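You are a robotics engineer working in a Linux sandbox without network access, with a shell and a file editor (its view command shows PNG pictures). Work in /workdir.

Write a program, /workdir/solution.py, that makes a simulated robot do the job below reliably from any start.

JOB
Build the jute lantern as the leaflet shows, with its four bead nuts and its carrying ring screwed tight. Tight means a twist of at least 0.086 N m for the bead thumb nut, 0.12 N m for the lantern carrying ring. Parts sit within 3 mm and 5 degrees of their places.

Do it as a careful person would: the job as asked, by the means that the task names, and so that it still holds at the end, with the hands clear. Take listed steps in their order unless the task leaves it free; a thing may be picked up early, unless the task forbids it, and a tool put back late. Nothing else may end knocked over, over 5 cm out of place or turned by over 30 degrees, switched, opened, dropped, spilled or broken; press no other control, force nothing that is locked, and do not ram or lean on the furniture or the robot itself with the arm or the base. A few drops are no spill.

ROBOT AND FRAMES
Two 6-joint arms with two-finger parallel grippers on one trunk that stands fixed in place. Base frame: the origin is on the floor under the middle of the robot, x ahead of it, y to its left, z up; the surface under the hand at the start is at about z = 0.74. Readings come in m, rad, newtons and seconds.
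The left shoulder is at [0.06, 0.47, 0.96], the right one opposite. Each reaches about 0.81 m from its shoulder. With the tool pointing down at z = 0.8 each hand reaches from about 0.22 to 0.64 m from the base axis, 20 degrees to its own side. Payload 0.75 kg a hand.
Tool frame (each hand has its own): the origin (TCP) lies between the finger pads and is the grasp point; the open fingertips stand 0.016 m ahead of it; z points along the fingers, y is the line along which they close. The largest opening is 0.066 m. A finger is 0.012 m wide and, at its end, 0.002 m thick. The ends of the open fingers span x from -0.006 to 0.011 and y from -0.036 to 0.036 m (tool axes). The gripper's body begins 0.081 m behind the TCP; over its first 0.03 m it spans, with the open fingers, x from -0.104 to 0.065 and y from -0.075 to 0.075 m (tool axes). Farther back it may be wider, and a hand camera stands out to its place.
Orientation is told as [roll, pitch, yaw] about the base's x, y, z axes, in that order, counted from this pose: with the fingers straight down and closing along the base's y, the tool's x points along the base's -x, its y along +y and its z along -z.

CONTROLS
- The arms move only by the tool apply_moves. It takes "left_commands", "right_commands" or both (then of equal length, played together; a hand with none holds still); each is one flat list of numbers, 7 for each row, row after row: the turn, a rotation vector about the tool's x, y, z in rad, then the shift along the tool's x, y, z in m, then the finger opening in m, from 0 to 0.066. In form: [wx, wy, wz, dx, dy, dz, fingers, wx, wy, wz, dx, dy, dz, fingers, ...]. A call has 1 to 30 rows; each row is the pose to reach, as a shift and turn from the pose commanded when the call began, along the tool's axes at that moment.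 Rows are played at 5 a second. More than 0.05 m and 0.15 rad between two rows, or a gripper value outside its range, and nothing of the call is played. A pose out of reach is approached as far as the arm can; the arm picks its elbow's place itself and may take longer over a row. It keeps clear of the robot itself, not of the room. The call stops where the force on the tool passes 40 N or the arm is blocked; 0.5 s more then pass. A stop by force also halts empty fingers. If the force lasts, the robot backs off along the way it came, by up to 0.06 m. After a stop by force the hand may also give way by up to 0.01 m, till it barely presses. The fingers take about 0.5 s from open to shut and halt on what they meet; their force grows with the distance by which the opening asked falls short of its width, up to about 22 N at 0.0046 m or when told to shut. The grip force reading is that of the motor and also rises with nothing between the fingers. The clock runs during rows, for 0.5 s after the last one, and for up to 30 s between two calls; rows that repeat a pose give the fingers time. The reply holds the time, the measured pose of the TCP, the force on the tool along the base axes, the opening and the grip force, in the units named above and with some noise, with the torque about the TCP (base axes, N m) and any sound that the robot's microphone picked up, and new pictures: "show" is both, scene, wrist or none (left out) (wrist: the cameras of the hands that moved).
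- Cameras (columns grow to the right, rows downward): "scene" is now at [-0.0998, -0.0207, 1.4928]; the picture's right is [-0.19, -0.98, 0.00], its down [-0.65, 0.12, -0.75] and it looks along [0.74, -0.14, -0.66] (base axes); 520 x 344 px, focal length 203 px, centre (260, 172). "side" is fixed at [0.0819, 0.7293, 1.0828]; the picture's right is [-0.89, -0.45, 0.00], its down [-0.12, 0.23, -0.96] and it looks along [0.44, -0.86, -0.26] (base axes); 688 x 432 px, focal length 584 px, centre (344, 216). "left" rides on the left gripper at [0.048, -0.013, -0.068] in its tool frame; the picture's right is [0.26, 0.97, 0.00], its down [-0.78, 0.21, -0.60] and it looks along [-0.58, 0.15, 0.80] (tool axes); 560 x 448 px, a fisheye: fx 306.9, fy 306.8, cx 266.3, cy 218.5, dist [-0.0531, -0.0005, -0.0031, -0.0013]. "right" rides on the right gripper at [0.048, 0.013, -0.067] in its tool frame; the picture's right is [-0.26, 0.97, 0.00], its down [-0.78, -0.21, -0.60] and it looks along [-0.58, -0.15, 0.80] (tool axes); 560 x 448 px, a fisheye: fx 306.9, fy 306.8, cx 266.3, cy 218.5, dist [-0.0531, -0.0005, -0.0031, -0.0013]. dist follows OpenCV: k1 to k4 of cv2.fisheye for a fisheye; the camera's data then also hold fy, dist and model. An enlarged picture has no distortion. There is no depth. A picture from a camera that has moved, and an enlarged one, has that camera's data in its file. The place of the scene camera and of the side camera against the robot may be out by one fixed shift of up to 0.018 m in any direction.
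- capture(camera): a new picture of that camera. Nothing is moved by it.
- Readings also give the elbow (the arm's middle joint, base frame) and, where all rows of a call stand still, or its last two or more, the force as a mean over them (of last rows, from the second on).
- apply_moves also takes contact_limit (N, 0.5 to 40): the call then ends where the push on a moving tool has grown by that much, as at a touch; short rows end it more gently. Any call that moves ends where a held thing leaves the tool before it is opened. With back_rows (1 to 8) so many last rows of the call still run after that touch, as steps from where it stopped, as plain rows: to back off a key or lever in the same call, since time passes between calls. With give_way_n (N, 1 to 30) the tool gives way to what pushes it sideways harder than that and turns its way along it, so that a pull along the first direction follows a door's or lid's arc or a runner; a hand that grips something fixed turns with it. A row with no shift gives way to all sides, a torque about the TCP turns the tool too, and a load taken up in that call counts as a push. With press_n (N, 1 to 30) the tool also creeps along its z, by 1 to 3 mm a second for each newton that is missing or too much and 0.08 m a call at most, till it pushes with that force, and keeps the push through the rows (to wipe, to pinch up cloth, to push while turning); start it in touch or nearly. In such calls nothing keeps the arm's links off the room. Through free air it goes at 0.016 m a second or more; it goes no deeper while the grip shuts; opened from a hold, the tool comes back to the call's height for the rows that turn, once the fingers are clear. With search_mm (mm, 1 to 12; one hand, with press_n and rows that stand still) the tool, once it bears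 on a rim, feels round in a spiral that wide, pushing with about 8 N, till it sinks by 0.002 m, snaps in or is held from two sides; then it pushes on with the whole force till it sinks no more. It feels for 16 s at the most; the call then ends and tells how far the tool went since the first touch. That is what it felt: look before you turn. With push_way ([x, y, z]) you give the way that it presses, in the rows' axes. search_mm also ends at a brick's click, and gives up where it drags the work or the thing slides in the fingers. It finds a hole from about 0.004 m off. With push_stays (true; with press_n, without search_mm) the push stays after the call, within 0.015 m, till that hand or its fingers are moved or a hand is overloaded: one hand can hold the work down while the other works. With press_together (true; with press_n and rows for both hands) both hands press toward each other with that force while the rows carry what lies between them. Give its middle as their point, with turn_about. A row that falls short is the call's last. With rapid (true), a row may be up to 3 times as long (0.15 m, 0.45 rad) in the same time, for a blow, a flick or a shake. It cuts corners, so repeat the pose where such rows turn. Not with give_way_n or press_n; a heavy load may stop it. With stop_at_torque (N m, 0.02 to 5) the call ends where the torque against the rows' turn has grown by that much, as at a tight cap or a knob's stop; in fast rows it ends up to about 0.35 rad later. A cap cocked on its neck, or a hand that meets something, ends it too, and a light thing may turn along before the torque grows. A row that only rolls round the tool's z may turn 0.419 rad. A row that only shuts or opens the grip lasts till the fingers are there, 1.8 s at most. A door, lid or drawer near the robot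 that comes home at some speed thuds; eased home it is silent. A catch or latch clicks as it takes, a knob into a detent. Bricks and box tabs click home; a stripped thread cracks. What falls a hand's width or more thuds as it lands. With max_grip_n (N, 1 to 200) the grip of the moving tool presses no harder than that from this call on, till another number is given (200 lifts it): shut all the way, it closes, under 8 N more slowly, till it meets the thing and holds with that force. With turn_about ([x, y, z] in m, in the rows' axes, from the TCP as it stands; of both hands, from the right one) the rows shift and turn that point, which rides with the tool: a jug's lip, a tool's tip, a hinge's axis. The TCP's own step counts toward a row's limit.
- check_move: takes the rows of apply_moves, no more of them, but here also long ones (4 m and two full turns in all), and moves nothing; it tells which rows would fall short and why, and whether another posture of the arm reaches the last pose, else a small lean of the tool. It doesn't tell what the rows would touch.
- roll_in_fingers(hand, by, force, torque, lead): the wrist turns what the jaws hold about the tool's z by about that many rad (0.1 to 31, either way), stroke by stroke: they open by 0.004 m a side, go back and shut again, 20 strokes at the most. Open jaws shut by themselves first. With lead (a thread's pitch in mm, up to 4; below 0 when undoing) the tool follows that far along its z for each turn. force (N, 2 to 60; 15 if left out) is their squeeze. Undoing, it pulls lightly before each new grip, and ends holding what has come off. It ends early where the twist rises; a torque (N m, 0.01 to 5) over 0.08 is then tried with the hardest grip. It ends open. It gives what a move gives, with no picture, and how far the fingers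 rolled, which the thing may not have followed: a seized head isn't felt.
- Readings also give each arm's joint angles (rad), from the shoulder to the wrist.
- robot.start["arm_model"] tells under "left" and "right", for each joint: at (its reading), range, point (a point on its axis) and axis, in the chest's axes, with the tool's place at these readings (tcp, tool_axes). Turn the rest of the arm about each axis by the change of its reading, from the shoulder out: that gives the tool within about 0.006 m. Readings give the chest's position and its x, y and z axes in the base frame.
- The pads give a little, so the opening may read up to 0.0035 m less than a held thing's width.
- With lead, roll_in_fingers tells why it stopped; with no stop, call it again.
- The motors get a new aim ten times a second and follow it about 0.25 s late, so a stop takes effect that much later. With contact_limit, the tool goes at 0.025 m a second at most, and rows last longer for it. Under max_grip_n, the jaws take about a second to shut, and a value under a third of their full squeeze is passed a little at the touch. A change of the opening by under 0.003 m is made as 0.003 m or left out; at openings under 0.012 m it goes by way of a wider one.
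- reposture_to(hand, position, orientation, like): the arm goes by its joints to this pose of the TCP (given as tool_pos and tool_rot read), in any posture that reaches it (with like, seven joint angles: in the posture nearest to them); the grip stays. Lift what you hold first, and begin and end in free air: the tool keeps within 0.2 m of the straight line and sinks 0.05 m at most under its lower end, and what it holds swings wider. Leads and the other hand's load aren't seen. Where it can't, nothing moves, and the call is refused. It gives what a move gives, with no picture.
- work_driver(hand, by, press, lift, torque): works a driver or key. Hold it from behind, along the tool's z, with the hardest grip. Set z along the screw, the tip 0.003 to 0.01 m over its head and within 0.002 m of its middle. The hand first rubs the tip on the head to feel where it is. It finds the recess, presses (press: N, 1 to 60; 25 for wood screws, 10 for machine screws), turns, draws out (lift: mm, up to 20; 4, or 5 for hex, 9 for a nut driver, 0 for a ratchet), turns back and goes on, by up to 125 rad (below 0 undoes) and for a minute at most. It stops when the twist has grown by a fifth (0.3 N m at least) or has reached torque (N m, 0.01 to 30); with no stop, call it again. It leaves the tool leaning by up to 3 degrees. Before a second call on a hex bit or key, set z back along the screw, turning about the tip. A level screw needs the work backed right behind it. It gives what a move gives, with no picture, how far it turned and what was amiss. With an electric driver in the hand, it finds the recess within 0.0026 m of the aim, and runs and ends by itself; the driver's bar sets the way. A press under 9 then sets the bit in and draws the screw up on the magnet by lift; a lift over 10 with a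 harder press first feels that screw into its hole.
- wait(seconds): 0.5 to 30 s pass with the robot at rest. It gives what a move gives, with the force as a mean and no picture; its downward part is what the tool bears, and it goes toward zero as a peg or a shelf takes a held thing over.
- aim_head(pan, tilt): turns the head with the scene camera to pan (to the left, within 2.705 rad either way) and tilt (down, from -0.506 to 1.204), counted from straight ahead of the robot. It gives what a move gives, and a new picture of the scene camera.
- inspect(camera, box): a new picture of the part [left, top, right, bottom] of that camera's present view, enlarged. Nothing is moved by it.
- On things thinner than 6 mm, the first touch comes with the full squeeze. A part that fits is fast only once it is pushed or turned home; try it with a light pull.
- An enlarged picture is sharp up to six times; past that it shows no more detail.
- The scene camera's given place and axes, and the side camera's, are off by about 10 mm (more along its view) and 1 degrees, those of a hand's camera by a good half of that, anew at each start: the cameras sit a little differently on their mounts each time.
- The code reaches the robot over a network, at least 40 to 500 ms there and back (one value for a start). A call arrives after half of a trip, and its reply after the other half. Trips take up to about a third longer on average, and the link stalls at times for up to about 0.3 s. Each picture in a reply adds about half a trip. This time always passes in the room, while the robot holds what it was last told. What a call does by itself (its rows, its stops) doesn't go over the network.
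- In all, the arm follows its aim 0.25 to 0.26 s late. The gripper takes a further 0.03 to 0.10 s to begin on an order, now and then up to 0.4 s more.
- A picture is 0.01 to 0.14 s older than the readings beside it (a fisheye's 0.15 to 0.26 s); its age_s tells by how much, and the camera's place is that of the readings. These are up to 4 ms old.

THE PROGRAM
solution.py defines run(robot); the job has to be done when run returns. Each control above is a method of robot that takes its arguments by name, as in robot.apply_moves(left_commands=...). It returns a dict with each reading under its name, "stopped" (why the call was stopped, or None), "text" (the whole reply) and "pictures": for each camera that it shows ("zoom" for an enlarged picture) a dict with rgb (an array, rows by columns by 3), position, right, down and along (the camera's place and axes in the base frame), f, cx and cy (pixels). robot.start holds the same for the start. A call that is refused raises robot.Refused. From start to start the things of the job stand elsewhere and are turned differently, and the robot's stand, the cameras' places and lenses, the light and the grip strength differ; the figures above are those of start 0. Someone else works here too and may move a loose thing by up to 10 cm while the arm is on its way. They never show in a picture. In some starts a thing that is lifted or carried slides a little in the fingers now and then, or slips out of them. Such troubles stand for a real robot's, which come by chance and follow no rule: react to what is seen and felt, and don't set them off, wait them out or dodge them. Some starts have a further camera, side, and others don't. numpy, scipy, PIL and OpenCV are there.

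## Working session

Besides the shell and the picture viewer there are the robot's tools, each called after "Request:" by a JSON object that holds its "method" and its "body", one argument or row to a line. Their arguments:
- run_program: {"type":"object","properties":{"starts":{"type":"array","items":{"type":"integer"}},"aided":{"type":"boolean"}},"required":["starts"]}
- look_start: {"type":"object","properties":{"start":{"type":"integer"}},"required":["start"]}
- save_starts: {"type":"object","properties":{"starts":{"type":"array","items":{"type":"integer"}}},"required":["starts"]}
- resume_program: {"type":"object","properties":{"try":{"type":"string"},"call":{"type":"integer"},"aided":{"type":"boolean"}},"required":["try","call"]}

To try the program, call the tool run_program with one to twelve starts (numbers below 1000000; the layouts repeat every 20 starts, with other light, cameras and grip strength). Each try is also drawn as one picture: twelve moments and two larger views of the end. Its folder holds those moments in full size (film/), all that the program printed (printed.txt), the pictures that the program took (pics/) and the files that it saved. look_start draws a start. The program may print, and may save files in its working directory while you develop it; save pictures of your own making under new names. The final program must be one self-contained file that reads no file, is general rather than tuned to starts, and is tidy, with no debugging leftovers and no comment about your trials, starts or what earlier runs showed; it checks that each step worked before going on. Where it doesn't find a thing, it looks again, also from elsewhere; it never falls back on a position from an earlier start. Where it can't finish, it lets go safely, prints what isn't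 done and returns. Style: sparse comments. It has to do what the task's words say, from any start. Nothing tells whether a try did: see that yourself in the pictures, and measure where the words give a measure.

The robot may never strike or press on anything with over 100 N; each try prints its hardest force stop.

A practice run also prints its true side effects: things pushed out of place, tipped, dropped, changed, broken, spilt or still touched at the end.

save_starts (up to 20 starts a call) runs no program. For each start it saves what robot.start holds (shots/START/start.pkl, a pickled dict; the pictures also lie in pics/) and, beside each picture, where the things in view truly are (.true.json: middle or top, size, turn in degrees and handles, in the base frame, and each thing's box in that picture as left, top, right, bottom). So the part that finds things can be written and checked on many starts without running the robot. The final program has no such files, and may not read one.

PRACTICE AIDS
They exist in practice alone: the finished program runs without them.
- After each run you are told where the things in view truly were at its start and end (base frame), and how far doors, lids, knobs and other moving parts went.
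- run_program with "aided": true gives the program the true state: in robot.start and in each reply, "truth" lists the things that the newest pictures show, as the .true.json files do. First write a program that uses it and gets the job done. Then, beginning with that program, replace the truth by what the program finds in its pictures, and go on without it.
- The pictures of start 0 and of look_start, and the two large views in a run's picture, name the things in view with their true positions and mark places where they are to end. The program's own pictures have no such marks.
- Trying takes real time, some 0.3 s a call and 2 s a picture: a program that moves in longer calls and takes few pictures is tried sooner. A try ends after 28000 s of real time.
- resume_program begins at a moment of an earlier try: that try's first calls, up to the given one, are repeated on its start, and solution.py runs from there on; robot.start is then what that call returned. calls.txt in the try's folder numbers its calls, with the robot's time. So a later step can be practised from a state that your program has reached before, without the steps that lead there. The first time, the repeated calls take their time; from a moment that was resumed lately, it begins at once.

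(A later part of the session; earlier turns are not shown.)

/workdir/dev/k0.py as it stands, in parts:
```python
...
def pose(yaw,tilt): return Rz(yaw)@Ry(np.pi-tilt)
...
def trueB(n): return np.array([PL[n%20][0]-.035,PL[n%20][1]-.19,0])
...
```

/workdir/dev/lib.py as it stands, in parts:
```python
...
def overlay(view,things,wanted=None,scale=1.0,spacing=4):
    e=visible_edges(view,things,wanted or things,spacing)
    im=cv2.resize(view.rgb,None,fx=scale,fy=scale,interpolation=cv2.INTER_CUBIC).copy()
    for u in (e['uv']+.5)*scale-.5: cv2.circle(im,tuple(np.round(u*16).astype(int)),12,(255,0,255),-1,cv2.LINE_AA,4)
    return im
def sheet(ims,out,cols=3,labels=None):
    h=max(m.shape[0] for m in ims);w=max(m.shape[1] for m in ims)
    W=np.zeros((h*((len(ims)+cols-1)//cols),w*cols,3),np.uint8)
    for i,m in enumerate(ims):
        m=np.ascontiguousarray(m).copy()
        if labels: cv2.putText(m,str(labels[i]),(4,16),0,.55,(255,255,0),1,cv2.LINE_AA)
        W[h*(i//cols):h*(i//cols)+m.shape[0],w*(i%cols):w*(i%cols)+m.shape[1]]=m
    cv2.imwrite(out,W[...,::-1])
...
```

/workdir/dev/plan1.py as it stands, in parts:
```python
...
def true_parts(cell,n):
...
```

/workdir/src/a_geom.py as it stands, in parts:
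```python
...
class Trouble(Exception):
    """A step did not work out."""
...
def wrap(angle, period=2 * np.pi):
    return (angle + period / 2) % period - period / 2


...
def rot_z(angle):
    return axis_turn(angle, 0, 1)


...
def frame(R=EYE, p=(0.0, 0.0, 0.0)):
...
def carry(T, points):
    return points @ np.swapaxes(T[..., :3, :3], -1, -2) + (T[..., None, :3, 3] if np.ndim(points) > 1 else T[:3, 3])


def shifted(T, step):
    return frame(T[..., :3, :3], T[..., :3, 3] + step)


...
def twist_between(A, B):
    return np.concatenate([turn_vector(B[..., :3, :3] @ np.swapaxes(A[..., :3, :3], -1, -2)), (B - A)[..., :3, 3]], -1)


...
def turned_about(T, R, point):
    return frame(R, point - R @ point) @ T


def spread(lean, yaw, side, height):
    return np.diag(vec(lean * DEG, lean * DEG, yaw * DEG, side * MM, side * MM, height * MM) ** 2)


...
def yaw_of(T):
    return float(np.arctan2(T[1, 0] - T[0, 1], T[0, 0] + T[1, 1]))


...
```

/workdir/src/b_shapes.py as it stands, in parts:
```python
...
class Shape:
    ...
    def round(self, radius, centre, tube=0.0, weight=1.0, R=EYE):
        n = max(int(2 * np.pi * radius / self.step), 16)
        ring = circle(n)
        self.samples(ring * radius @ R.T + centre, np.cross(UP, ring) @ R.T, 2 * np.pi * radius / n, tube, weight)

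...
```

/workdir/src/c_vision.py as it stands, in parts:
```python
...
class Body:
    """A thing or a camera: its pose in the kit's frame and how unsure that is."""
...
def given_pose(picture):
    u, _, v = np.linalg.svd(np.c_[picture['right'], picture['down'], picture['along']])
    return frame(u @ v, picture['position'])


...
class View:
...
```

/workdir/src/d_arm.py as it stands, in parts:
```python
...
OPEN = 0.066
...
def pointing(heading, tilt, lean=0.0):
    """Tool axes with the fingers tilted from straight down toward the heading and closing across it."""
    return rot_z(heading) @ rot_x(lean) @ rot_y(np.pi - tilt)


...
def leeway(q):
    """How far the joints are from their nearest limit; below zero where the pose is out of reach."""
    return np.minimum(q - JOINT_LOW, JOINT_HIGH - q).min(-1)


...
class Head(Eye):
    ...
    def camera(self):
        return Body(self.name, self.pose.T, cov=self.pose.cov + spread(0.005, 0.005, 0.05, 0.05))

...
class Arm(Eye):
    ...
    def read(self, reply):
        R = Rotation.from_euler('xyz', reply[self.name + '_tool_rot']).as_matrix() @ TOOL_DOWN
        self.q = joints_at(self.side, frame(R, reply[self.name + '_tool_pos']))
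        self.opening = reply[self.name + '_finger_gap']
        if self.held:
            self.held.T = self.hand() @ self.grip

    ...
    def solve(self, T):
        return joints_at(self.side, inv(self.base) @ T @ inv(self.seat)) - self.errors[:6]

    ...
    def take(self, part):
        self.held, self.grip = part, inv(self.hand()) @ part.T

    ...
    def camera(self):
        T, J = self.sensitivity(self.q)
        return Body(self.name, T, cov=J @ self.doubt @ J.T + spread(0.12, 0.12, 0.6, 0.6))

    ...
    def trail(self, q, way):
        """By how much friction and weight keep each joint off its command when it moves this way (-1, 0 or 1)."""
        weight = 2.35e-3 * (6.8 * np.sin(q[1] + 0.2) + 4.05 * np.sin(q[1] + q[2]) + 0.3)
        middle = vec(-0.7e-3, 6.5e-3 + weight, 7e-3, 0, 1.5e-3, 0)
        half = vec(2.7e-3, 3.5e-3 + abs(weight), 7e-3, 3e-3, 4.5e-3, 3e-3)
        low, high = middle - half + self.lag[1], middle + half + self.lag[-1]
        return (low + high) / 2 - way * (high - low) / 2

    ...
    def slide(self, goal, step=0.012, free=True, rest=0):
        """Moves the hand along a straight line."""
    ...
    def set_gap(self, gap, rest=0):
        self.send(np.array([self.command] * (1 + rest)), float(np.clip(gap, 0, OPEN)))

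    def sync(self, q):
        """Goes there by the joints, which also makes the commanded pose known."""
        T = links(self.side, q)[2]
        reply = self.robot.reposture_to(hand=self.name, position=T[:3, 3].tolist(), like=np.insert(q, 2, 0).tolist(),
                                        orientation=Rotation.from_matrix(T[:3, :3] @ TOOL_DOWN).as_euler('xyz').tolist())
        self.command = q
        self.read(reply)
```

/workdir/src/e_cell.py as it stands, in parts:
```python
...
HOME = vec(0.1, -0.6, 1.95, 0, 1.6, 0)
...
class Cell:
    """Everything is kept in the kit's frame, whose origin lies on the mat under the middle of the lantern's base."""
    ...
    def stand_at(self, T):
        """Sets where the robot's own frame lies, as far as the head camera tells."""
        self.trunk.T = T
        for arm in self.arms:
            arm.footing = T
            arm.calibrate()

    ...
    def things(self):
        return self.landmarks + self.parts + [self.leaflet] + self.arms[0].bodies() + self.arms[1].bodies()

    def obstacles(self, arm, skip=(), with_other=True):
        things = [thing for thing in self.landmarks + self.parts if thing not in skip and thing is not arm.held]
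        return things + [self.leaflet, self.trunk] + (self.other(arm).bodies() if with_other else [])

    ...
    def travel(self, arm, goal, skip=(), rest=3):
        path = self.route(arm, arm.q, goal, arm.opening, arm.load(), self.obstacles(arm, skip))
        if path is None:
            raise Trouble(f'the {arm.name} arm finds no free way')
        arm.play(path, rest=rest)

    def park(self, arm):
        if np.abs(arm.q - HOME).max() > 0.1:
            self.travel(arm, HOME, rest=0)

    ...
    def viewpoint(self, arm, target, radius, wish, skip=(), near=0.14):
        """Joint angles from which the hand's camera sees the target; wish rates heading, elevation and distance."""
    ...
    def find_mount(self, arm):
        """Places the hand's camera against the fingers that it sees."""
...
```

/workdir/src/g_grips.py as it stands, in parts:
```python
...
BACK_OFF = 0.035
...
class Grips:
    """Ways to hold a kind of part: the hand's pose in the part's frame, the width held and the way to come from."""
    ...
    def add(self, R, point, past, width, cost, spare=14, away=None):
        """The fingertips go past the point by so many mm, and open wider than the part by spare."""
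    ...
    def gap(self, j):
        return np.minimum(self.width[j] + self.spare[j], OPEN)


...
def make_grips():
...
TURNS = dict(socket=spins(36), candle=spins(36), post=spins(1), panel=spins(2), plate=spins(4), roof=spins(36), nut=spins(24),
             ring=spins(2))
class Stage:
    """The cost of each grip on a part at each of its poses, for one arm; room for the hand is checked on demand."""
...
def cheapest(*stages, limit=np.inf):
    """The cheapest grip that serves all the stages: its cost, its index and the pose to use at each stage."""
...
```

```bash
cd /workdir; cat > src/h_hands.py <<'E'

# ---------------------------------------------------------------- basic skills

class Worker(Cell):
    def __init__(self, robot):
        super().__init__(robot)
        self.grips = make_grips()

    def tune(self, arm):
        """Learns the arm's errors from a few looks at the base."""
        target, good = vec(-0.02, -0.03 * arm.side, 0.03), 0
        for n, (heading, rise) in enumerate([(35, 50), (5, 30), (85, 35), (45, 70), (50, 22), (20, 45), (70, 55), (30, 35)]):
            def wish(h, r, far):
                return 4 * wrap(h - heading * DEG * arm.side) ** 2 + 6 * (r - rise * DEG) ** 2 + 4 * far

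            q = self.viewpoint(arm, target, 0.05, wish, self.landmarks, near=0.33 if n == 0 else 0.2)
            if q is None:
                continue
            arm.gap = (0.05, 0.016, OPEN, 0.03)[n % 4]
            self.travel(arm, q)
            self.look([arm], spots=[(target, 0.1)])
            good += self.quality > 0.4
            if n < 3 or np.trace(arm.mount.cov[3:, 3:]) > (2 * MM) ** 2:
                self.find_mount(arm)
            if good == 5:
                return
        if good < 3:
            raise Trouble(f'the {arm.name} hand camera does not make out the base')

    def adjust(self, arm, goal, point, tolerance, tries=5):
        """Trims the hand until the point that it carries (given where it is to be) is within tolerance across."""
        local = carry(inv(goal), point)
        for _ in range(tries):
            hand = arm.hand()
            miss, askew = point - carry(hand, local), norm(twist_between(hand, goal)[:3])
            if norm(miss[:2]) < tolerance and abs(miss[2]) < tolerance + MM and askew < 0.8 * DEG:
                return True
            arm.slide(goal if askew > 0.5 * DEG else shifted(hand, miss))
        return False
E
cat > dev/harness.py <<'E'
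exec(open('/workdir/dev/plan1.py').read().split("if __name__")[0])
import traceback
cv2.setNumThreads(1)
START=int(os.getcwd().split('start')[-1].split('_')[0]) if 'start' in os.getcwd() else 0
LOG=open('log.txt','w',buffering=1) if 'runs' in os.getcwd() else sys.stdout
STATE=dict(calls=0,t=0,looks=0)
U=np.r_[[DEG]*3,[MM]*3]
def log(*a):
    print(f'[{STATE["calls"]} {STATE["t"]:.0f}s]',*[f'{x:.2f}' if isinstance(x,(float,np.floating)) else x for x in a],file=LOG)
class Spy:
    def __init__(s,robot): s.r=robot; s.start=robot.start; s.Refused=robot.Refused; s.last=robot.start
    def __getattr__(s,k):
        f=getattr(s.r,k)
        def g(**kw):
            r=f(**kw); STATE['calls']+=1
            if 'time_s' in r: STATE['t']=r['time_s']
            if 'left_tool_pos' in r: s.last=r
            if r.get('stopped'): log('STOPPED',r['stopped'])
            for key in r:
                if 'sound' in key or 'heard' in key: log('SOUND',r[key])
            return r
        return g
def pose_text(T): return f'p{T[:3,3]/MM} lean{np.r_[T[:2,2]/DEG]} yaw{yaw_of(T)/DEG:.1f}'
_look=Cell.look
def look(self,eyes,subjects=(),*a,**k):
    before=[e.camera().T for e in eyes]; was=[s.T for s in subjects]; t=time.process_time()
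    r=_look(self,eyes,subjects,*a,**k); STATE['looks']+=1; n=STATE['looks']
    log(f'look{n}',f'q={self.quality:.2f}',*[f'{e.name[0]}{twist_between(T,e.camera().T)/U}' for e,T in zip(eyes,before)],f'{time.process_time()-t:.1f}s')
    for s,T,x in zip(subjects,was,r): log('   ',s.name,f'{x[0]:.2f}/{x[1]}',pose_text(s.T),'d',twist_between(T,s.T)/U)
    if self.views:
        os.makedirs('looks',exist_ok=True); W=self.things()
        sheet([overlay(v,W,self.landmarks+list(subjects),spacing=9) for v in self.views],f'looks/{n:03d}.jpg',min(3,len(self.views)))
    return r
Cell.look=look
def true_start(w):
    for a in w.arms: a.sync(HOME)
    B=trueB(START)
    pic=w.robot.aim_head(pan=float(np.arctan2(B[1],B[0]+.1)),tilt=0.86)['pictures']['scene']
    w.stand_at(at(*-B)); w.parts=true_parts(w,START)
    cam=Body('scene',shifted(given_pose(pic),-B),cov=spread(1,1,15,15))
    fit([View(pic,cam)],w.things(),[cam],w.landmarks+w.parts,starts=64,rounds=6); cam.cov=cam.cov*9+spread(.1,.1,1,1); w.head.pose=cam
    w.look([w.head],spots=[(vec(0,y,.03),.13) for y in(-.28,0,.28)])
    w.stand_at(w.head.pose.T@inv(given_pose(pic)))
    log('footing',twist_between(at(*-B),w.trunk.T)/U)
def tune(w,a):
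    w.tune(a); log(a.name,'errors',a.errors/np.r_[[DEG]*9,[MM]*3,[DEG]*3,[MM]*3],'mount',twist_between(a.given_mount,a.mount.T)/U)
def P(w,kind): return [p for p in w.parts if p.name==kind]
def guarded(go):
    def run(robot):
        try: go(Spy(robot))
        except Exception: traceback.print_exc(file=LOG); print(traceback.format_exc()[-600:])
        print('calls',STATE['calls'],'robot s',STATE['t'],'cpu',round(time.process_time()))
    return run
E
cat > solution.py <<'E'
exec(open('/workdir/dev/harness.py').read())
def approach(w,a,p,g,j,k):
    p.T=(p.T@TURNS[p.name])[k]; T=p.T@g.T[j]; a.gap=float(g.gap(j))
    w.travel(a,a.solve(shifted(T,p.T[:3,:3]@g.away[j]*BACK_OFF)))
    p.cov=spread(.5,3,2,1); w.look([a],[p],[(carry(p.T,p.shape.middle),p.shape.radius*1.2)])
def snap(w,a,tag):
    cv2.imwrite(f'{tag}.jpg',w.robot.capture(camera=a.name)['pictures'][a.name]['rgb'][...,::-1])
def state(w,a): r=w.robot.last; return f"gap {r[a.name+'_finger_gap']*1e3:.1f} F {r[a.name+'_finger_force']} f {np.array(r[a.name+'_ft_force'])} m {np.array(r[a.name+'_moment'])}"
def go(robot):
    w=Worker(robot); true_start(w); a=w.arms[0]; tune(w,a)
    if START==30:
        tune(w,w.arms[1]); w.park(w.arms[1])
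        # pad geometry on a panel (flat faces) and a post
        for p,depths,R,c in ((P(w,'panel')[0],(2,5,8,12,16,22,30),pointing(np.pi/2,0),vec(0,0,98)),(P(w,'post')[1],(2,5,8,12,16,22,30),pointing(0,0),vec(0,0,106))):
            g=Grips()
            for hd in(0,np.pi): g.add((rot_z(hd)@R)[None],c,10,20 if p.name=='post' else 5,0)
            cost,j,k=cheapest(Stage(a,g,p.T[None],.03,w.obstacles(a,[p])))
            approach(w,a,p,g,j,0)
            for d in depths:
                T=p.T@g.T[j]@at(0,0,(d-10)*MM); a.slide(T); w.adjust(a,T,T[:3,3],.6*MM); a.set_gap(0,2); log(p.name,d,state(w,a),(inv(p.T)@a.hand())[:3,3]/MM); 
                if d==16: snap(w,a,p.name)
                a.set_gap(g.gap(j))
            a.slide(T@at(0,0,-.06)); p.cov=spread(.5,3,2,1); w.look([a],[p])
        a.set_gap(0,2); log('empty',state(w,a))
    p=P(w,'nut')[1 if START==30 else 3]; g=Grips(); g.add(pointing(0,0)[None],(0,0,0),4,20.8,0)
    cost,j,k=cheapest(Stage(a,g,p.T@TURNS['nut'],.03,w.obstacles(a,[p])))
    approach(w,a,p,g,j,k[0])
    for d in ((0,2,4,6) if START==30 else (4,)):
        a.set_gap(g.gap(j)); T=p.T@g.T[j]@at(0,0,(d-4)*MM); a.slide(shifted(T,UP*.004)); w.adjust(a,shifted(T,UP*.004),T[:3,3]+UP*.004,.6*MM); a.slide(T,.002,False); a.set_gap(0,2); log(p.name,d,state(w,a),(inv(p.T)@a.hand())[:3,3]/MM)
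    a.take(p); a.slide(shifted(a.hand(),UP*.04),rest=3); p.cov=spread(4,1,2,2); w.look([a],[p],[(p.p,.016)])
    Y=at(-.046,-.046,.141+.0075)@TURNS['nut']; q=a.solve(shifted(Y,UP*.008)@inv(a.grip)); k=np.argmin(np.where(leeway(q)>0,np.abs(q[:,5]),9)); Y=Y[k]
    w.travel(a,q[k]); o=w.arms[1]
    if START!=30: tune(w,o)
    w.travel(o,w.viewpoint(o,Y[:3,3]-UP*.005,.014,lambda h,r,f:3*f+2*r,[p]+w.rods))
    for it in range(2):
        p.cov=spread(2,1,1,1); w.look([a,o,w.head],[p],[(Y[:3,3],.03)])
        ok=w.adjust(a,shifted(Y,UP*.004)@inv(a.grip),Y[:3,3]+UP*.004,.3*MM); a.set_gap(0,2); log('hover',ok,pose_text(p.T))
    for z in range(2,-12,-2):
        a.slide(shifted(Y,UP*z*MM)@inv(a.grip),free=False); log(z,pose_text(p.T),state(w,a))
        if p.p[2]-Y[2,3]-z*MM>3*MM: break
    a.set_gap(0,2); p.cov=spread(2,1,1,1); w.look([a,o],[p],[(Y[:3,3],.03)])
    for it in range(3):
        T=a.hand(); hold=twist_between(T,shifted(Y,UP*z*MM)@inv(a.grip))[5]
        a.slide(shifted(turned_about(T,rot_z(-.8),p.p),UP*hold),free=False,rest=3); log('turn',pose_text(p.T),state(w,a))
    p.cov=spread(2,1,1,1); w.look([a,o],[p],[(Y[:3,3],.03)])
    a.slide(a.hand(),free=False); a.held=None; a.set_gap(.03,2); p.cov=spread(3,1,1,2); w.look([a,o],[p],[(Y[:3,3],.03)])
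    a.slide(turned_about(a.hand(),rot_z(2.),p.p)); T=frame(a.hand()[:3,:3],p.p)@at(-.0039,0,-.012); a.slide(T); w.adjust(a,T,p.p,.5*MM)
    for it in range(5):
        r=robot.roll_in_fingers(hand='right',by=12.5,force=15,torque=.1,lead=1.0); a.read(r); log(r['text'][:900]); a.command=a.q-a.trail(a.q,np.zeros(6)); a.gap=a.opening
        p.cov=spread(3,1,1,3); w.look([a,o],[p],[(p.p,.03)])
        T=frame(a.hand()[:3,:3],p.p)@at(-.0039,0,-.012); log('hand off',twist_between(T,a.hand())/U); w.adjust(a,T,p.p,.7*MM)
    a.slide(shifted(a.hand(),UP*.05))
run=guarded(go)
E
python3 -c "exec(open('solution.py').read())"
```

```text
(no output)
```

Request:
{"method": "run_program", "body": {
  "starts": [30,31]
}}

```text
start 30: the program ran to its end; ended at 626 s after 264 calls; force stops 0; side effects: none; picture: runs/008_start30/film.png
truly, at the start (base frame, m): brass candle socket middle [0.304, 0.162, 0.758], turned 35.0 degrees; battery candle middle [0.495, -0.505, 0.777], turned 107.0 degrees; grooved lantern post middle [0.325, 0.005, 0.802], turned 90.0 degrees; grooved lantern post middle [0.325, -0.06, 0.802], turned 180.0 degrees; grooved lantern post middle [0.325, -0.33, 0.802], turned 90.0 degrees; grooved lantern post middle [0.325, -0.395, 0.802], turned 180.0 degrees; rosette panel middle [0.435, 0.14, 0.8], turned -90.0 degrees; rosette panel middle [0.535, -0.53, 0.8], turned -90.0 degrees; lattice panel middle [0.435, -0.53, 0.8], turned -90.0 degrees; lattice panel middle [0.535, 0.14, 0.8], turned -90.0 degrees; lantern top plate middle [0.49, -0.005, 0.761], turned -90.0 degrees; lantern roof middle [0.49, -0.385, 0.787], turned -90.0 degrees; bead thumb nut middle [0.282, -0.054, 0.756], turned 174.0 degrees; bead thumb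 nut middle [0.376, -0.35, 0.756], turned 25.0 degrees; bead thumb nut middle [0.383, -0.424, 0.756], turned 162.0 degrees; bead thumb nut middle [0.343, -0.447, 0.756], turned 36.0 degrees
truly, at the end (base frame, m): brass candle socket middle [0.304, 0.162, 0.758], turned 35.0 degrees; battery candle middle [0.495, -0.505, 0.777], turned 107.0 degrees; grooved lantern post middle [0.325, 0.005, 0.802], turned 90.0 degrees; grooved lantern post middle [0.325, -0.06, 0.802], turned -180.0 degrees; grooved lantern post middle [0.325, -0.33, 0.802], turned 90.0 degrees; grooved lantern post middle [0.325, -0.395, 0.802], turned -180.0 degrees; rosette panel middle [0.435, 0.14, 0.8], turned -90.0 degrees; rosette panel middle [0.535, -0.53, 0.8], turned -90.0 degrees; lattice panel middle [0.434, -0.53, 0.8], turned -90.0 degrees; lattice panel middle [0.535, 0.14, 0.8], turned -90.0 degrees; lantern top plate middle [0.49, -0.005, 0.761], turned -90.0 degrees; lantern roof middle [0.49, -0.385, 0.787], turned -90.0 degrees; bead thumb nut middle [0.282, -0.054, 0.756], turned 174.0 degrees; bead thumb nut middle [0.376, -0.35, 0.756], turned 25.0 degrees; bead thumb nut middle [0.383, -0.424, 0.756], turned 162.0 degrees; bead thumb nut middle [0.411, -0.251, 0.901], turned -121.0 degrees
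rail(self.q, 0.7 * ways[0])] + commands + commands[-1:] * rest), self.gap)
    ~~~~~~~~~^^^^^^^^^^^^^^^^^^^^^^^^^^^^^^^^^^^^^^^^^^^^^^^^^^^^^^^^^^^^^^^^^^^^^^^^^^^^^^^^^^^^^^^^^^^^^^^^^^^^
  File "/workdir/src/d_arm.py", line 180, in send
    reply = self.robot.apply_moves(**{self.name + '_commands': rows.ravel().tolist()})
  File "<string>", line 15, in g
           ~~~~~~~~~~~~^^
Refused: 0.0661 is not a number from 0 to 0.066

calls 263 robot s 624.3 cpu 14

start 31: the program ran to its end; ended at 397 s after 161 calls; force stops 0; side effects: none; picture: runs/008_start31/film.png
truly, at the start (base frame, m): brass candle socket middle [0.367, 0.172, 0.758], turned 49.0 degrees; battery candle middle [0.432, -0.607, 0.768], turned 13.0 degrees; grooved lantern post middle [0.325, 0.005, 0.802], turned 90.0 degrees; grooved lantern post middle [0.325, -0.06, 0.802], turned -180.0 degrees; grooved lantern post middle [0.325, -0.33, 0.802], turned 90.0 degrees; grooved lantern post middle [0.325, -0.395, 0.802], turned -180.0 degrees; rosette panel middle [0.435, 0.14, 0.8], turned -90.0 degrees; rosette panel middle [0.535, -0.53, 0.8], turned -90.0 degrees; lattice panel middle [0.435, -0.53, 0.8], turned -90.0 degrees; lattice panel middle [0.535, 0.14, 0.8], turned -90.0 degrees; lantern top plate middle [0.49, -0.005, 0.761], turned -90.0 degrees; lantern roof middle [0.454, -0.382, 0.787], turned 27.0 degrees; bead thumb nut middle [0.275, 0.008, 0.756], turned -115.0 degrees; bead thumb nut middle [0.269, -0.139, 0.756], turned -109.0 degrees; bead thumb nut middle [0.311, -0.284, 0.756], turned -127.0 degrees; bead thumb nut middle [0.301, -0.185, 0.756], turned -100.0 degrees
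truly, at the end (base frame, m): brass candle socket middle [0.367, 0.172, 0.758], turned 49.0 degrees; battery candle middle [0.432, -0.607, 0.768], turned 13.0 degrees; grooved lantern post middle [0.325, 0.005, 0.802], turned 90.0 degrees; grooved lantern post middle [0.325, -0.06, 0.802], turned -180.0 degrees; grooved lantern post middle [0.325, -0.33, 0.802], turned 90.0 degrees; grooved lantern post middle [0.325, -0.395, 0.802], turned -180.0 degrees; rosette panel middle [0.435, 0.14, 0.8], turned -90.0 degrees; rosette panel middle [0.535, -0.53, 0.8], turned -90.0 degrees; lattice panel middle [0.435, -0.53, 0.8], turned -90.0 degrees; lattice panel middle [0.535, 0.14, 0.8], turned -90.0 degrees; lantern top plate middle [0.49, -0.005, 0.761], turned -90.0 degrees; lantern roof middle [0.454, -0.382, 0.787], turned 27.0 degrees; bead thumb nut middle [0.275, 0.008, 0.756], turned -115.0 degrees; bead thumb nut middle [0.269, -0.139, 0.756], turned -109.0 degrees; bead thumb nut middle [0.41, -0.24, 0.884], turned -77.0 degrees; bead thumb nut middle [0.301, -0.185, 0.756], turned -100.0 degrees
calls 161 robot s 396.6 cpu 12
```

```bash
cd /workdir; cut -c1-230 runs/008_start30/log.txt | head -75
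```

```text
[6 5s] look1 q=0.75 s[ 0.04  0.39  0.19  3.64 -2.42  5.89] 0.2s
[6 5s] footing [ -0.38   0.91   1.43   2.56 -15.2   -1.65]
[9 11s] look2 q=0.59 r[ -0.7   -2.6    0.01 -34.72   8.14  11.96] 0.4s
[13 16s] look3 q=0.84 r[-0.09  0.03 -0.09  0.97  0.17 -0.56] 0.2s
[17 24s] look4 q=0.76 r[ 0.16  0.08 -0.02 -1.4  -0.53 -0.73] 0.3s
[21 31s] look5 q=0.79 r[-0.02  0.06 -0.02  0.07 -0.51  0.35] 0.2s
[25 38s] look6 q=0.77 r[ 0.06 -0.    0.01 -0.02  0.28  0.07] 0.2s
[26 38s] right errors [  0.08  -0.33  -0.06  -1.39  -0.65  -0.62   0.03  -0.6   -1.1  -24.54   1.47   4.4    0.04  -0.01  -0.02  -0.08   0.23   0.21] mount [ 0.54 -0.12  0.31  4.78  8.06 -9.53]
[30 49s] look7 q=0.80 l[  0.6    2.31   0.16 -18.46   0.75   4.64] 0.4s
[34 54s] look8 q=0.48 l[-0.58  0.7   0.11  1.92  3.42  2.26] 0.4s
[38 61s] look9 q=0.76 l[-0.23  0.18 -0.04  1.14 -1.55  3.06] 0.3s
[42 66s] look10 q=0.79 l[ 0.02 -0.05  0.01 -0.34 -0.25 -0.37] 0.2s
[46 70s] look11 q=0.73 l[ 0.02  0.01  0.01 -0.03 -0.17  0.23] 0.1s
[47 70s] left errors [ 0.09 -0.28 -0.07  2.9   1.7   1.25  0.21 -0.57 -0.28 -3.71  7.55  6.91 -0.03 -0.1  -0.05  0.04  0.02 -0.1 ] mount [ 0.33  0.21  0.36 -2.43 -5.4   4.  ]
[52 85s] look12 q=0.73 r[ 0.02  0.04  0.02  0.4   0.63 -0.91] 0.2s
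[52 85s]     panel 0.72/195 p[ -19.88 -334.37    2.56] lean[ 0.04 -0.06] yaw0.1 d [0.06 0.04 0.09 0.12 0.63 0.56]
[55 90s] panel 2 gap 0.0 F 25.5 f [ 2.4  0.1 -2.4] m [-0.04 -0.1   0.02] [  1.56   3.28 115.86]
[58 94s] panel 5 gap 3.8 F 33.2 f [1.1 0.  3.6] m [-0.14  0.1   0.06] [  0.44   3.96 109.64]
[61 98s] panel 8 gap 3.8 F 32.9 f [3.1 0.1 3.7] m [0.08 0.22 0.01] [  0.02   3.87 104.85]
[69 107s] panel 12 gap 3.8 F 32.6 f [-7.   1.7  0.5] m [-0.17 -0.2  -0.01] [  0.     4.39 101.45]
[72 111s] panel 16 gap 3.8 F 32.8 f [1.7 0.  2.9] m [ 0.1   0.19 -0.02] [-0.48  2.92 95.91]
[76 115s] panel 22 gap 3.8 F 33.1 f [-1.5 -0.5  5.4] m [ 0.   -0.04 -0.03] [ 0.2   3.65 92.41]
[84 125s] panel 30 gap 3.8 F 32.6 f [ 6.7 -2.1  1.1] m [0.   0.05 0.05] [ 0.14  3.76 83.7 ]
[87 129s] look13 q=0.73 r[ 0.02  0.01 -0.    0.07  0.06  0.1 ] 0.1s
[87 129s]     panel 0.73/68 p[ -21.24 -334.97    2.48] lean[-0.5   0.02] yaw-0.1 d [-0.08 -0.55 -0.21 -1.36 -0.6  -0.08]
[90 135s] look14 q=0.76 r[ 0.04 -0.02  0.01 -0.44  0.1   0.27] 0.2s
[90 135s]     post 0.72/202 p[-130.24 -135.34    0.01] lean[ 0.  -0.1] yaw90.0 d [ 0.1   0.   -0.01 -0.24 -0.34  0.01]
[92 139s] post 2 gap 19.2 F 32.6 f [ 1.  -1.6  6. ] m [-0.08  0.17 -0.01] [  3.81   0.6  119.95]
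[96 145s] post 5 gap 19.2 F 32.9 f [-3.8 -2.4  0.3] m [0.03 0.02 0.02] [  4.23  -0.28 116.65]
[102 153s] post 8 gap 19.2 F 33.0 f [ 7.6  3.7 -0.3] m [-0.16  0.18  0.07] [  2.75  -0.14 114.18]
[110 162s] post 12 gap 19.2 F 32.8 f [0.7 1.  0.3] m [ 0.09 -0.07 -0.01] [  3.98   0.31 110.08]
[116 169s] post 16 gap 19.2 F 32.6 f [-4.8 -3.   2.3] m [-0.03  0.14 -0.01] [  3.82   0.01 106.4 ]
[125 180s] post 22 gap 19.2 F 32.8 f [-5.1 -3.5  0.1] m [ 0.17 -0.18 -0.06] [  3.41  -1.22 100.38]
[129 185s] post 30 gap 19.2 F 32.6 f [-6.6 -1.1  0.8] m [ 0.11 -0.25  0.02] [ 3.33 -1.32 91.99]
[132 188s] look15 q=0.75 r[-0.   -0.    0.   -0.06 -0.05 -0.03] 0.1s
[132 188s]     post 0.69/78 p[-130.   -135.58   -0.07] lean[-0.03 -0.16] yaw89.7 d [ 0.06 -0.04 -0.29  0.24 -0.24 -0.08]
[133 190s] empty gap 0.0 F 25.1 f [ 3.1  1.  -2.6] m [-0.01  0.17  0.  ]
[137 203s] look16 q=0.85 r[ 0.05  0.04 -0.01 -0.39 -0.12 -0.16] 0.2s
[137 203s]     nut 0.50/89 p[-112.62 -252.25    8.37] lean[0.01 0.04] yaw-99.0 d [-0.04  0.01 -0.   -0.62 -0.25  1.37]
[146 215s] nut 0 gap 19.6 F 33.2 f [0.  0.9 3.2] m [-0.01  0.03 -0.02] [ 3.8   0.64 15.17]
[155 226s] nut 2 gap 19.6 F 33.3 f [-5.  -0.8  3.2] m [-0.04  0.06  0.02] [ 2.98  1.52 14.6 ]
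[164 236s] nut 4 gap 19.6 F 33.0 f [-6.  -0.8  3.6] m [ 0.05 -0.12 -0.05] [ 3.68  1.26 11.81]
[168 243s] nut 6 gap 19.2 F 33.2 f [0.7 0.3 5.7] m [ 0.01  0.11 -0.07] [ 5.11 -0.88  9.58]
[171 245s] look17 q=0.83 r[ 0.02  0.    0.    0.22 -0.17 -0.  ] 0.2s
[171 245s]     nut 0.58/78 p[-113.14 -251.82   52.48] lean[0.4  1.24] yaw-99.0 d [-1.15  0.54 -0.    0.24  1.89  1.28]
[180 268s] look18 q=0.73 r[ 0.03 -0.01 -0.   -0.04  0.25 -0.17] l[-0.09  0.01  0.03 -0.21  0.21  0.86] s[ 0.02  0.01  0.01  0.06 -0.34  0.23] 0.5s
[180 268s]     nut 0.62/130 p[-46.34 -46.56 152.48] lean[0.75 0.26] yaw30.0 d [ 0.02  0.3   0.    0.32  0.14 -0.65]
[186 277s] hover False p[-46.49 -46.48 150.74] lean[-0.32  0.04] yaw30.2
[191 277s] look19 q=0.73 r[-0.04  0.    0.   -0.01 -0.1   0.02] l[-0.02 -0.    0.01 -0.11  0.07  0.05] s[ 0.01  0.    0.01 -0.02 -0.25  0.14] 0.4s
[191 277s]     nut 0.61/132 p[-46.49 -46.56 150.88] lean[-0.27 -0.18] yaw30.2 d [ 0.22  0.04  0.    0.   -0.08  0.14]
[197 286s] hover False p[-47.93 -47.53 152.41] lean[0.17 0.07] yaw30.1
[198 287s] 2 p[-46.62 -46.3  150.51] lean[-0.03  0.08] yaw30.2 gap 19.2 F 32.4 f [-6.5 -4.6  0.8] m [-0.12  0.19 -0.01]
[199 288s] 0 p[-47.51 -46.22 147.13] lean[0.4  0.13] yaw30.1 gap 19.2 F 33.2 f [-5.7 -4.4 -0.8] m [-0.04  0.    0.01]
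[200 289s] -2 p[-46.19 -46.39 145.91] lean[0.2  0.02] yaw30.0 gap 19.2 F 32.9 f [1.  1.4 3.7] m [-0.11  0.19 -0.04]
[201 290s] -4 p[-46.4  -45.46 143.5 ] lean[ 0.11 -0.05] yaw30.1 gap 19.2 F 32.8 f [1.4 0.5 4. ] m [-0.11  0.19 -0.01]
[202 291s] -6 p[-46.11 -46.16 141.61] lean[ 0.11 -0.05] yaw30.1 gap 19.2 F 33.4 f [0.8 1.7 3.5] m [-0.06  0.2  -0.03]
[203 292s] -8 p[-46.22 -46.15 139.4 ] lean[ 0.06 -0.08] yaw30.0 gap 18.9 F 32.5 f [2.4 0.9 5.3] m [-0.06  0.2  -0.01]
[204 293s] -10 p[-46.22 -46.15 139.4 ] lean[ 0.06 -0.08] yaw30.0 gap 18.9 F 33.0 f [-3.3 -2.1  5. ] m [-0.13  0.29  0.  ]
[209 295s] look20 q=0.72 r[ 0.01 -0.01 -0.01  0.2   0.38  0.12] l[-0.01 -0.01  0.03  0.08  0.17 -0.02] 0.3s
[209 295s]     nut 0.63/111 p[-46.47 -46.07 139.23] lean[-0.21  0.25] yaw30.0 d [-0.33 -0.27  0.   -0.35  0.07 -0.18]
[210 300s] turn p[-46.21 -45.52 138.97] lean[-0.13  0.06] yaw-15.4 gap 18.9 F 33.3 f [ 3.5  3.9 -1.3] m [-0.08 -0.22  0.05]
[211 303s] turn p[-45.71 -45.6  138.91] lean[-0.05  0.09] yaw-60.9 gap 18.9 F 33.0 f [ 5.5  2.8 -1.5] m [0.11 0.01 0.02]
[212 307s] turn p[-45.13 -46.03 139.04] lean[-0.3   0.12] yaw-106.4 gap 18.9 F 32.8 f [8.8 3.5 0.5] m [-0.15  0.32  0.07]
[216 307s] look21 q=0.74 r[ 0.05  0.04  0.01 -0.29 -0.05  0.01] l[-0.02  0.01  0.02 -0.05 -0.07 -0.03] 0.3s
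[216 307s]     nut 0.63/110 p[-45.57 -45.75 138.65] lean[-1.56 -0.29] yaw-106.4 d [ 0.41 -1.26 -0.01 -0.44  0.28 -0.38]
[222 312s] look22 q=0.74 r[ 0.01  0.02  0.01 -0.01  0.07 -0.01] l[-0.01  0.    0.02 -0.07 -0.1  -0.02] 0.3s
[222 312s]     nut 0.63/127 p[-45.14 -45.35 139.34] lean[-0.67 -0.65] yaw-106.5 d [0.36 0.89 0.   0.53 0.41 0.59]
[229 397s] time_s: 396.6
left_tool_pos: [0.2607, -0.1471, 0.9049]
left_tool_rot: [0.043, -0.51, -0.595]
left_ft_force: [-2.6, 14.5, -1.5]
left_mean force: [-2.62, 14.63, -0.9]
left_moment: [-0.04, 0.08, -0.02]
left_finger_gap: 0.05
left_finger_force: 0.0
```

```bash
cd /workdir; cut -c1-700 runs/008_start31/log.txt | sed -n '9,70p'
```

```text
[30 51s] look7 q=0.74 r[-0.03  0.03  0.04 -0.15 -0.13  0.08] 0.2s
[30 51s]     nut 0.47/91 p[-144.2   -88.78    7.43] lean[ 0.02 -0.02] yaw83.0 d [ 0.02  0.02 -0.   -0.2   0.22  0.43]
[37 62s] nut 4 gap 19.2 F 27.1 f [ 1.3 -0.2  2. ] m [-0.09  0.07  0.  ] [ 3.11  0.45 12.05]
[40 64s] look8 q=0.78 r[-0.01 -0.    0.   -0.17 -0.01  0.13] 0.2s
[40 64s]     nut 0.53/85 p[-145.15  -89.23   49.67] lean[-1.61 -0.87] yaw82.8 d [ 0.8  -1.52  0.01 -1.34 -0.92  1.4 ]
[45 82s] look9 q=0.73 l[-2.36  2.02 -2.5  12.07 15.52 -5.46] 0.4s
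[49 87s] look10 q=0.60 l[ 0.84 -0.15  0.23  4.58 -2.81 -3.15] 0.3s
[53 95s] look11 q=0.78 l[ 0.07 -0.11  0.03  0.53  0.54  1.33] 0.2s
[57 100s] look12 q=0.78 l[ 0.04 -0.06 -0.05 -0.14 -0.32 -0.1 ] 0.2s
[61 105s] look13 q=0.74 l[ 0.03 -0.01  0.02 -0.07 -0.33  0.18] 0.2s
[62 105s] left errors [-1.11 -0.18 -0.22  3.27  0.47 -3.25  0.14 -1.16 -0.02 15.54 10.23 -7.1   0.04 -0.11  0.13  0.16  0.15  0.14] mount [ 0.3  -0.35 -0.08  1.56 -0.27 -1.02]
[68 110s] look14 q=0.74 r[ 0.06  0.01  0.    0.24  0.19 -0.03] l[ 0.02 -0.02  0.04  0.08 -0.03  0.65] s[ 0.01  0.01  0.01  0.07 -0.23  0.32] 0.4s
[68 110s]     nut 0.66/143 p[-45.61 -45.45 153.75] lean[0.01 0.4 ] yaw30.1 d [-0.34  0.21  0.    1.31  0.12 -0.97]
[72 118s] hover True p[-46.24 -45.98 152.26] lean[0.11 0.46] yaw30.1
[77 118s] look15 q=0.74 r[0.   0.   0.02 0.06 0.05 0.06] l[ 0.01  0.01  0.01 -0.04  0.    0.08] s[ 0.    0.01  0.    0.11 -0.08  0.26] 0.4s
[77 118s]     nut 0.65/145 p[-46.24 -45.81 152.49] lean[0.14 0.6 ] yaw30.1 d [-0.14  0.03  0.   -0.    0.17  0.23]
[83 128s] hover False p[-46.03 -46.01 151.85] lean[-0.08  0.03] yaw30.3
[84 129s] 2 p[-46.99 -46.83 150.16] lean[0.13 0.11] yaw30.1 gap 19.2 F 27.0 f [0.7 0.3 3.9] m [-0.05  0.19  0.04]
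[85 130s] 0 p[-47.37 -47.09 146.98] lean[0.5  0.28] yaw30.1 gap 19.2 F 26.8 f [-4.8 -4.5  3.7] m [-0.11  0.23 -0.02]
[86 132s] -2 p[-47.02 -45.82 146.85] lean[0.2  0.01] yaw30.1 gap 19.2 F 27.2 f [ 7.9  4.6 -1.2] m [-0.1   0.14  0.01]
[87 133s] -4 p[-46.17 -46.45 143.87] lean[-0.1   0.15] yaw30.2 gap 19.2 F 27.3 f [0.4 0.6 4. ] m [-0.08  0.18 -0.03]
[88 134s] -6 p[-46.17 -45.76 142.64] lean[ 0.19 -0.28] yaw29.8 gap 19.2 F 27.1 f [-2.7 -1.1  1.7] m [-0.16  0.17  0.  ]
[89 135s] -8 p[-46.43 -47.11 139.57] lean[-0.01 -0.08] yaw30.0 gap 19.2 F 27.0 f [1.4 1.5 3.7] m [-0.05  0.19 -0.03]
[90 137s] -10 p[-46.13 -46.65 138.68] lean[0.02 0.08] yaw30.1 gap 19.4 F 26.6 f [-8.5 -4.6  0.9] m [-0.1  -0.2  -0.03]
[95 138s] look16 q=0.70 r[-0.03 -0.02  0.01 -0.04  0.   -0.03] l[ 0.    0.02  0.02 -0.08  0.01 -0.13] 0.2s
[95 138s]     nut 0.67/129 p[-46.29 -46.44 138.07] lean[-0.99 -0.57] yaw30.2 d [ 0.65 -1.01  0.01 -0.06  0.12 -0.41]
[96 144s] turn p[-46.48 -47.8  138.21] lean[-1.02  0.4 ] yaw-15.4 gap 19.2 F 27.1 f [ 5.   4.5 -3.4] m [0.1  0.02 0.01]
[97 148s] turn p[-47.8 -47.3 138.2] lean[-0.57  1.18] yaw-60.9 gap 19.2 F 26.6 f [ 7.1  5.2 -2.8] m [-0.18  0.15  0.04]
[98 152s] turn p[-49.1  -47.29 138.11] lean[0.42 1.36] yaw-106.6 gap 19.2 F 27.1 f [ 7.5  5.1 -3.6] m [ 0.27 -0.11  0.02]
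[102 152s] look17 q=0.65 r[ 0.1   0.16 -0.01  1.07  0.41  0.16] l[ 0.01 -0.    0.01  0.14  0.27 -0.16] 0.2s
[102 152s]     nut 0.62/127 p[-47.83 -45.96 139.3 ] lean[0.61 0.77] yaw-106.6 d [ 0.59  0.19 -0.    1.26  1.32  1.19]
[108 156s] look18 q=0.73 r[ 0.05 -0.   -0.01 -0.11 -0.26  0.13] l[0.   0.02 0.02 0.21 0.11 0.03] 0.3s
[108 156s]     nut 0.62/145 p[-45.61 -46.   138.69] lean[ 0.32 -0.6 ] yaw-106.7 d [ 1.37 -0.29 -0.03  2.12 -0.33 -0.61]
[116 234s] time_s: 234.2
left_tool_pos: [0.3359, -0.0902, 0.8992]
left_tool_rot: [0.035, -0.461, -1.035]
left_ft_force: [1.1, -2.2, 3.2]
left_mean force: [0.86, -2.26, 2.75]
left_moment: [0.18, 0.03, 0.0]
left_finger_gap: 0.0499
left_finger_force: 0.1
left_joint angles: [1.14, 0.73, 0.0, 1.063, -0.105, 0.897, 0.159]
left_elbow: [0.1619, 0.248, 1.1439]
right_tool_pos: [0.4068, -0.2406, 0.8978]
right_tool_rot: [-0.049, 0.026, -2.068]
right_ft_force: [-3.4, -2.0, -0.9]
right_mean force: [-3.61, -2.27, -1.9]
right_moment: [0.03, -0.24, 0.02]
right_finger_gap: 0.066
right_finger_force: 0.1
right_joint angles: [0.559, 0.302, 0.0, 1.723, 0.061, 1.119, 2.597]
right_elbow: [0.184, -0.3929, 1.2291]
chest position: [-0.0001, -0.0, 0.96]
chest axes: [[1.0, 0.0, 0.0], [0.0, 1.0, 0.0], [0.0, 0.0, 1.0]]
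head pan, tilt: [-0.339, 0.862]
fingers rolled: 7.505
strokes: 6
[120 234s] look19 q=0.74 r[-0.01  0.02  0.01 -0.39 -0.48  0.03] l[ 0.01  0.03 -0.01 -0.01 -0.01 -0.05] 0.3s
[120 234s]     nut 0.62/151 p[-45.61 -45.98 137.21] lean[-0.44 -0.74] yaw-106.7 d [ 0.14 -0.77 -0.02  0.    0.01 -1.47]
[120 234s] hand off [ 0.    0.    0.    0.31  3.54 -1.55]
[123 301s] time_s: 300.7
left_tool_pos: [0.3358, -0.0902, 0.899]
```

```bash
cd /workdir; for r in 008_start31 008_start30; do grep -v -E '^(left_|right_(el|jo|ft|mo|fi)|chest|head)' runs/$r/log.txt | cut -c1-250 | sed -n '/time_s/,$p' | grep -v 'look' | head -42; done; tail -5 runs/008_start31/calls.txt | cut -c1-300; cat runs/008_start31/calls.txt | wc -l
```

```text
[116 234s] time_s: 234.2
right_tool_pos: [0.4068, -0.2406, 0.8978]
right_tool_rot: [-0.049, 0.026, -2.068]
right_mean force: [-3.61, -2.27, -1.9]
fingers rolled: 7.505
strokes: 6
[120 234s]     nut 0.62/151 p[-45.61 -45.98 137.21] lean[-0.44 -0.74] yaw-106.7 d [ 0.14 -0.77 -0.02  0.    0.01 -1.47]
[120 234s] hand off [ 0.    0.    0.    0.31  3.54 -1.55]
[123 301s] time_s: 300.7
right_tool_pos: [0.4056, -0.2455, 0.8957]
right_tool_rot: [-0.049, 0.044, -2.058]
right_mean force: [4.61, 3.07, 0.92]
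fingers rolled: 9.425
strokes: 4
[127 301s]     nut 0.64/169 p[-45.51 -46.1  136.44] lean[ 0.01 -0.33] yaw-106.7 d [-0.41  0.45 -0.01  0.1  -0.12 -0.77]
[127 301s] hand off [ 0.    0.    0.   -0.88 -0.82 -2.79]
[131 365s] STOPPED the grip shut on nothing
[131 365s] time_s: 364.9
right_tool_pos: [0.4108, -0.2386, 0.9116]
right_tool_rot: [0.044, -0.03, 1.071]
right_mean force: [-0.42, -0.37, 0.15]
fingers rolled: 3.142
strokes: 2
stopped: the grip shut on nothing
[135 365s]     nut 0.76/112 p[-46.03 -45.93 135.95] lean[-0.75  1.62] yaw-106.7 d [-1.95 -0.76  0.01 -0.52  0.17 -0.49]
[135 365s] hand off [ 0.    0.    0.    0.12  0.08 13.22]
[141 376s] STOPPED the jaws are shut, and hold nothing
[141 376s] time_s: 375.6
right_tool_pos: [0.4069, -0.2405, 0.9096]
right_tool_rot: [0.047, -0.028, 1.068]
right_mean force: [-1.01, -0.12, 10.51]
fingers rolled: 0.0
strokes: 0
stopped: the jaws are shut, and hold nothi
[145 376s]     nut 0.79/99 p[-48.5  -47.29 136.15] lean[-0.14  2.67] yaw-106.7 d [-1.05  0.6  -0.01 -2.47 -1.36  0.2 ]
[145 376s] hand off [ 0.    0.    0.   -1.29 -0.43 10.82]
[151 386s] STOPPED the jaws are shut, and hold nothing
[151 386s] time_s: 386.0
right_tool_pos: [0.4003, -0.2439, 0.909]
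right_tool_rot: [0.063, 0.007, 1.074]
right_mean force: [-2.11, -1.17, 8.7]
fingers rolled: 0.0
[229 397s] time_s: 396.6
right_tool_pos: [0.4099, -0.2427, 0.8841]
right_tool_rot: [-0.054, 0.016, -2.154]
right_mean force: [3.12, 1.69, 0.73]
fingers rolled: 6.772
strokes: 4
[233 397s]     nut 0.72/98 p[-44.79 -45.22 138.54] lean[-0.02 -1.06] yaw-106.5 d [ 0.41  0.66 -0.    0.35  0.13 -0.8 ]
[233 397s] hand off [  0.     0.     0.     1.38   2.56 -15.62]
[239 472s] time_s: 472.5
right_tool_pos: [0.4112, -0.2406, 0.8875]
right_tool_rot: [-0.067, 0.011, -2.143]
right_mean force: [-2.73, -1.4, 1.0]
fingers rolled: 2.321
strokes: 3
[243 472s]     nut 0.70/109 p[-44.66 -45.54 138.44] lean[ 0.37 -0.79] yaw-106.5 d [-0.28  0.39 -0.    0.13 -0.32 -0.11]
[243 472s] hand off [  0.     0.     0.     2.47   5.22 -12.17]
[249 552s] STOPPED the grip shut on nothing
[249 552s] time_s: 551.5
right_tool_pos: [0.4105, -0.2421, 0.8701]
right_tool_rot: [0.059, 0.045, -0.106]
right_mean force: [-0.56, -0.62, 0.14]
fingers rolled: 3.142
strokes: 2
stopped: the grip shut on nothing
[253 552s]     nut 0.63/111 p[-45.96 -46.14 136.83] lean[-0.26  1.39] yaw-106.5 d [-2.18 -0.63 -0.01 -1.3  -0.6  -1.61]
[253 552s] hand off [  0.     0.     0.    -2.23   1.63 -27.84]
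[259 624s] time_s: 624.3
right_tool_pos: [0.4153, -0.2416, 0.8726]
right_tool_rot: [-0.075, 0.063, -2.175]
right_mean force: [0.39, 0.35, 1.63]
fingers rolled: 3.718
strokes: 4
[263 624s]     nut 0.07/92 p[-45.93 -45.5  135.64] lean[-1.5  3.4] yaw-106.5 d [-2.01 -1.24  0.01  0.03  0.64 -1.19]
[263 624s] hand off [  0.     0.     0.     8.19   4.6  -24.01]
Traceback (most recent call last):
  File "<string>", line 50, in run
  File "solution.py", line 51, in go
    T=frame(a.hand()[:3,:3],p.p)@at(-.0039,0,-.012); log('hand off',twist_between(T,a.hand())/U); w.adjust(a,T,p.p,.7*MM)
                                                                                                  ~~~~~~~~^^^^^^^^^^^^^^^
  File "/workdir/src/h_hands.py", line 38, in adjust
    arm.slide(goal if askew > 0.5 * DEG else shifted(hand, miss))
    ~~~~~~~~~^^^^^^^^^^^^^^^^^^^^^^^^^^^^^^^^^^^^^^^^^^^^^^^^^^^^
157 390.9 s apply_moves
158 392.1 s apply_moves
159 393.3 s apply_moves
160 394.6 s apply_moves
161 396.6 s apply_moves
161
```

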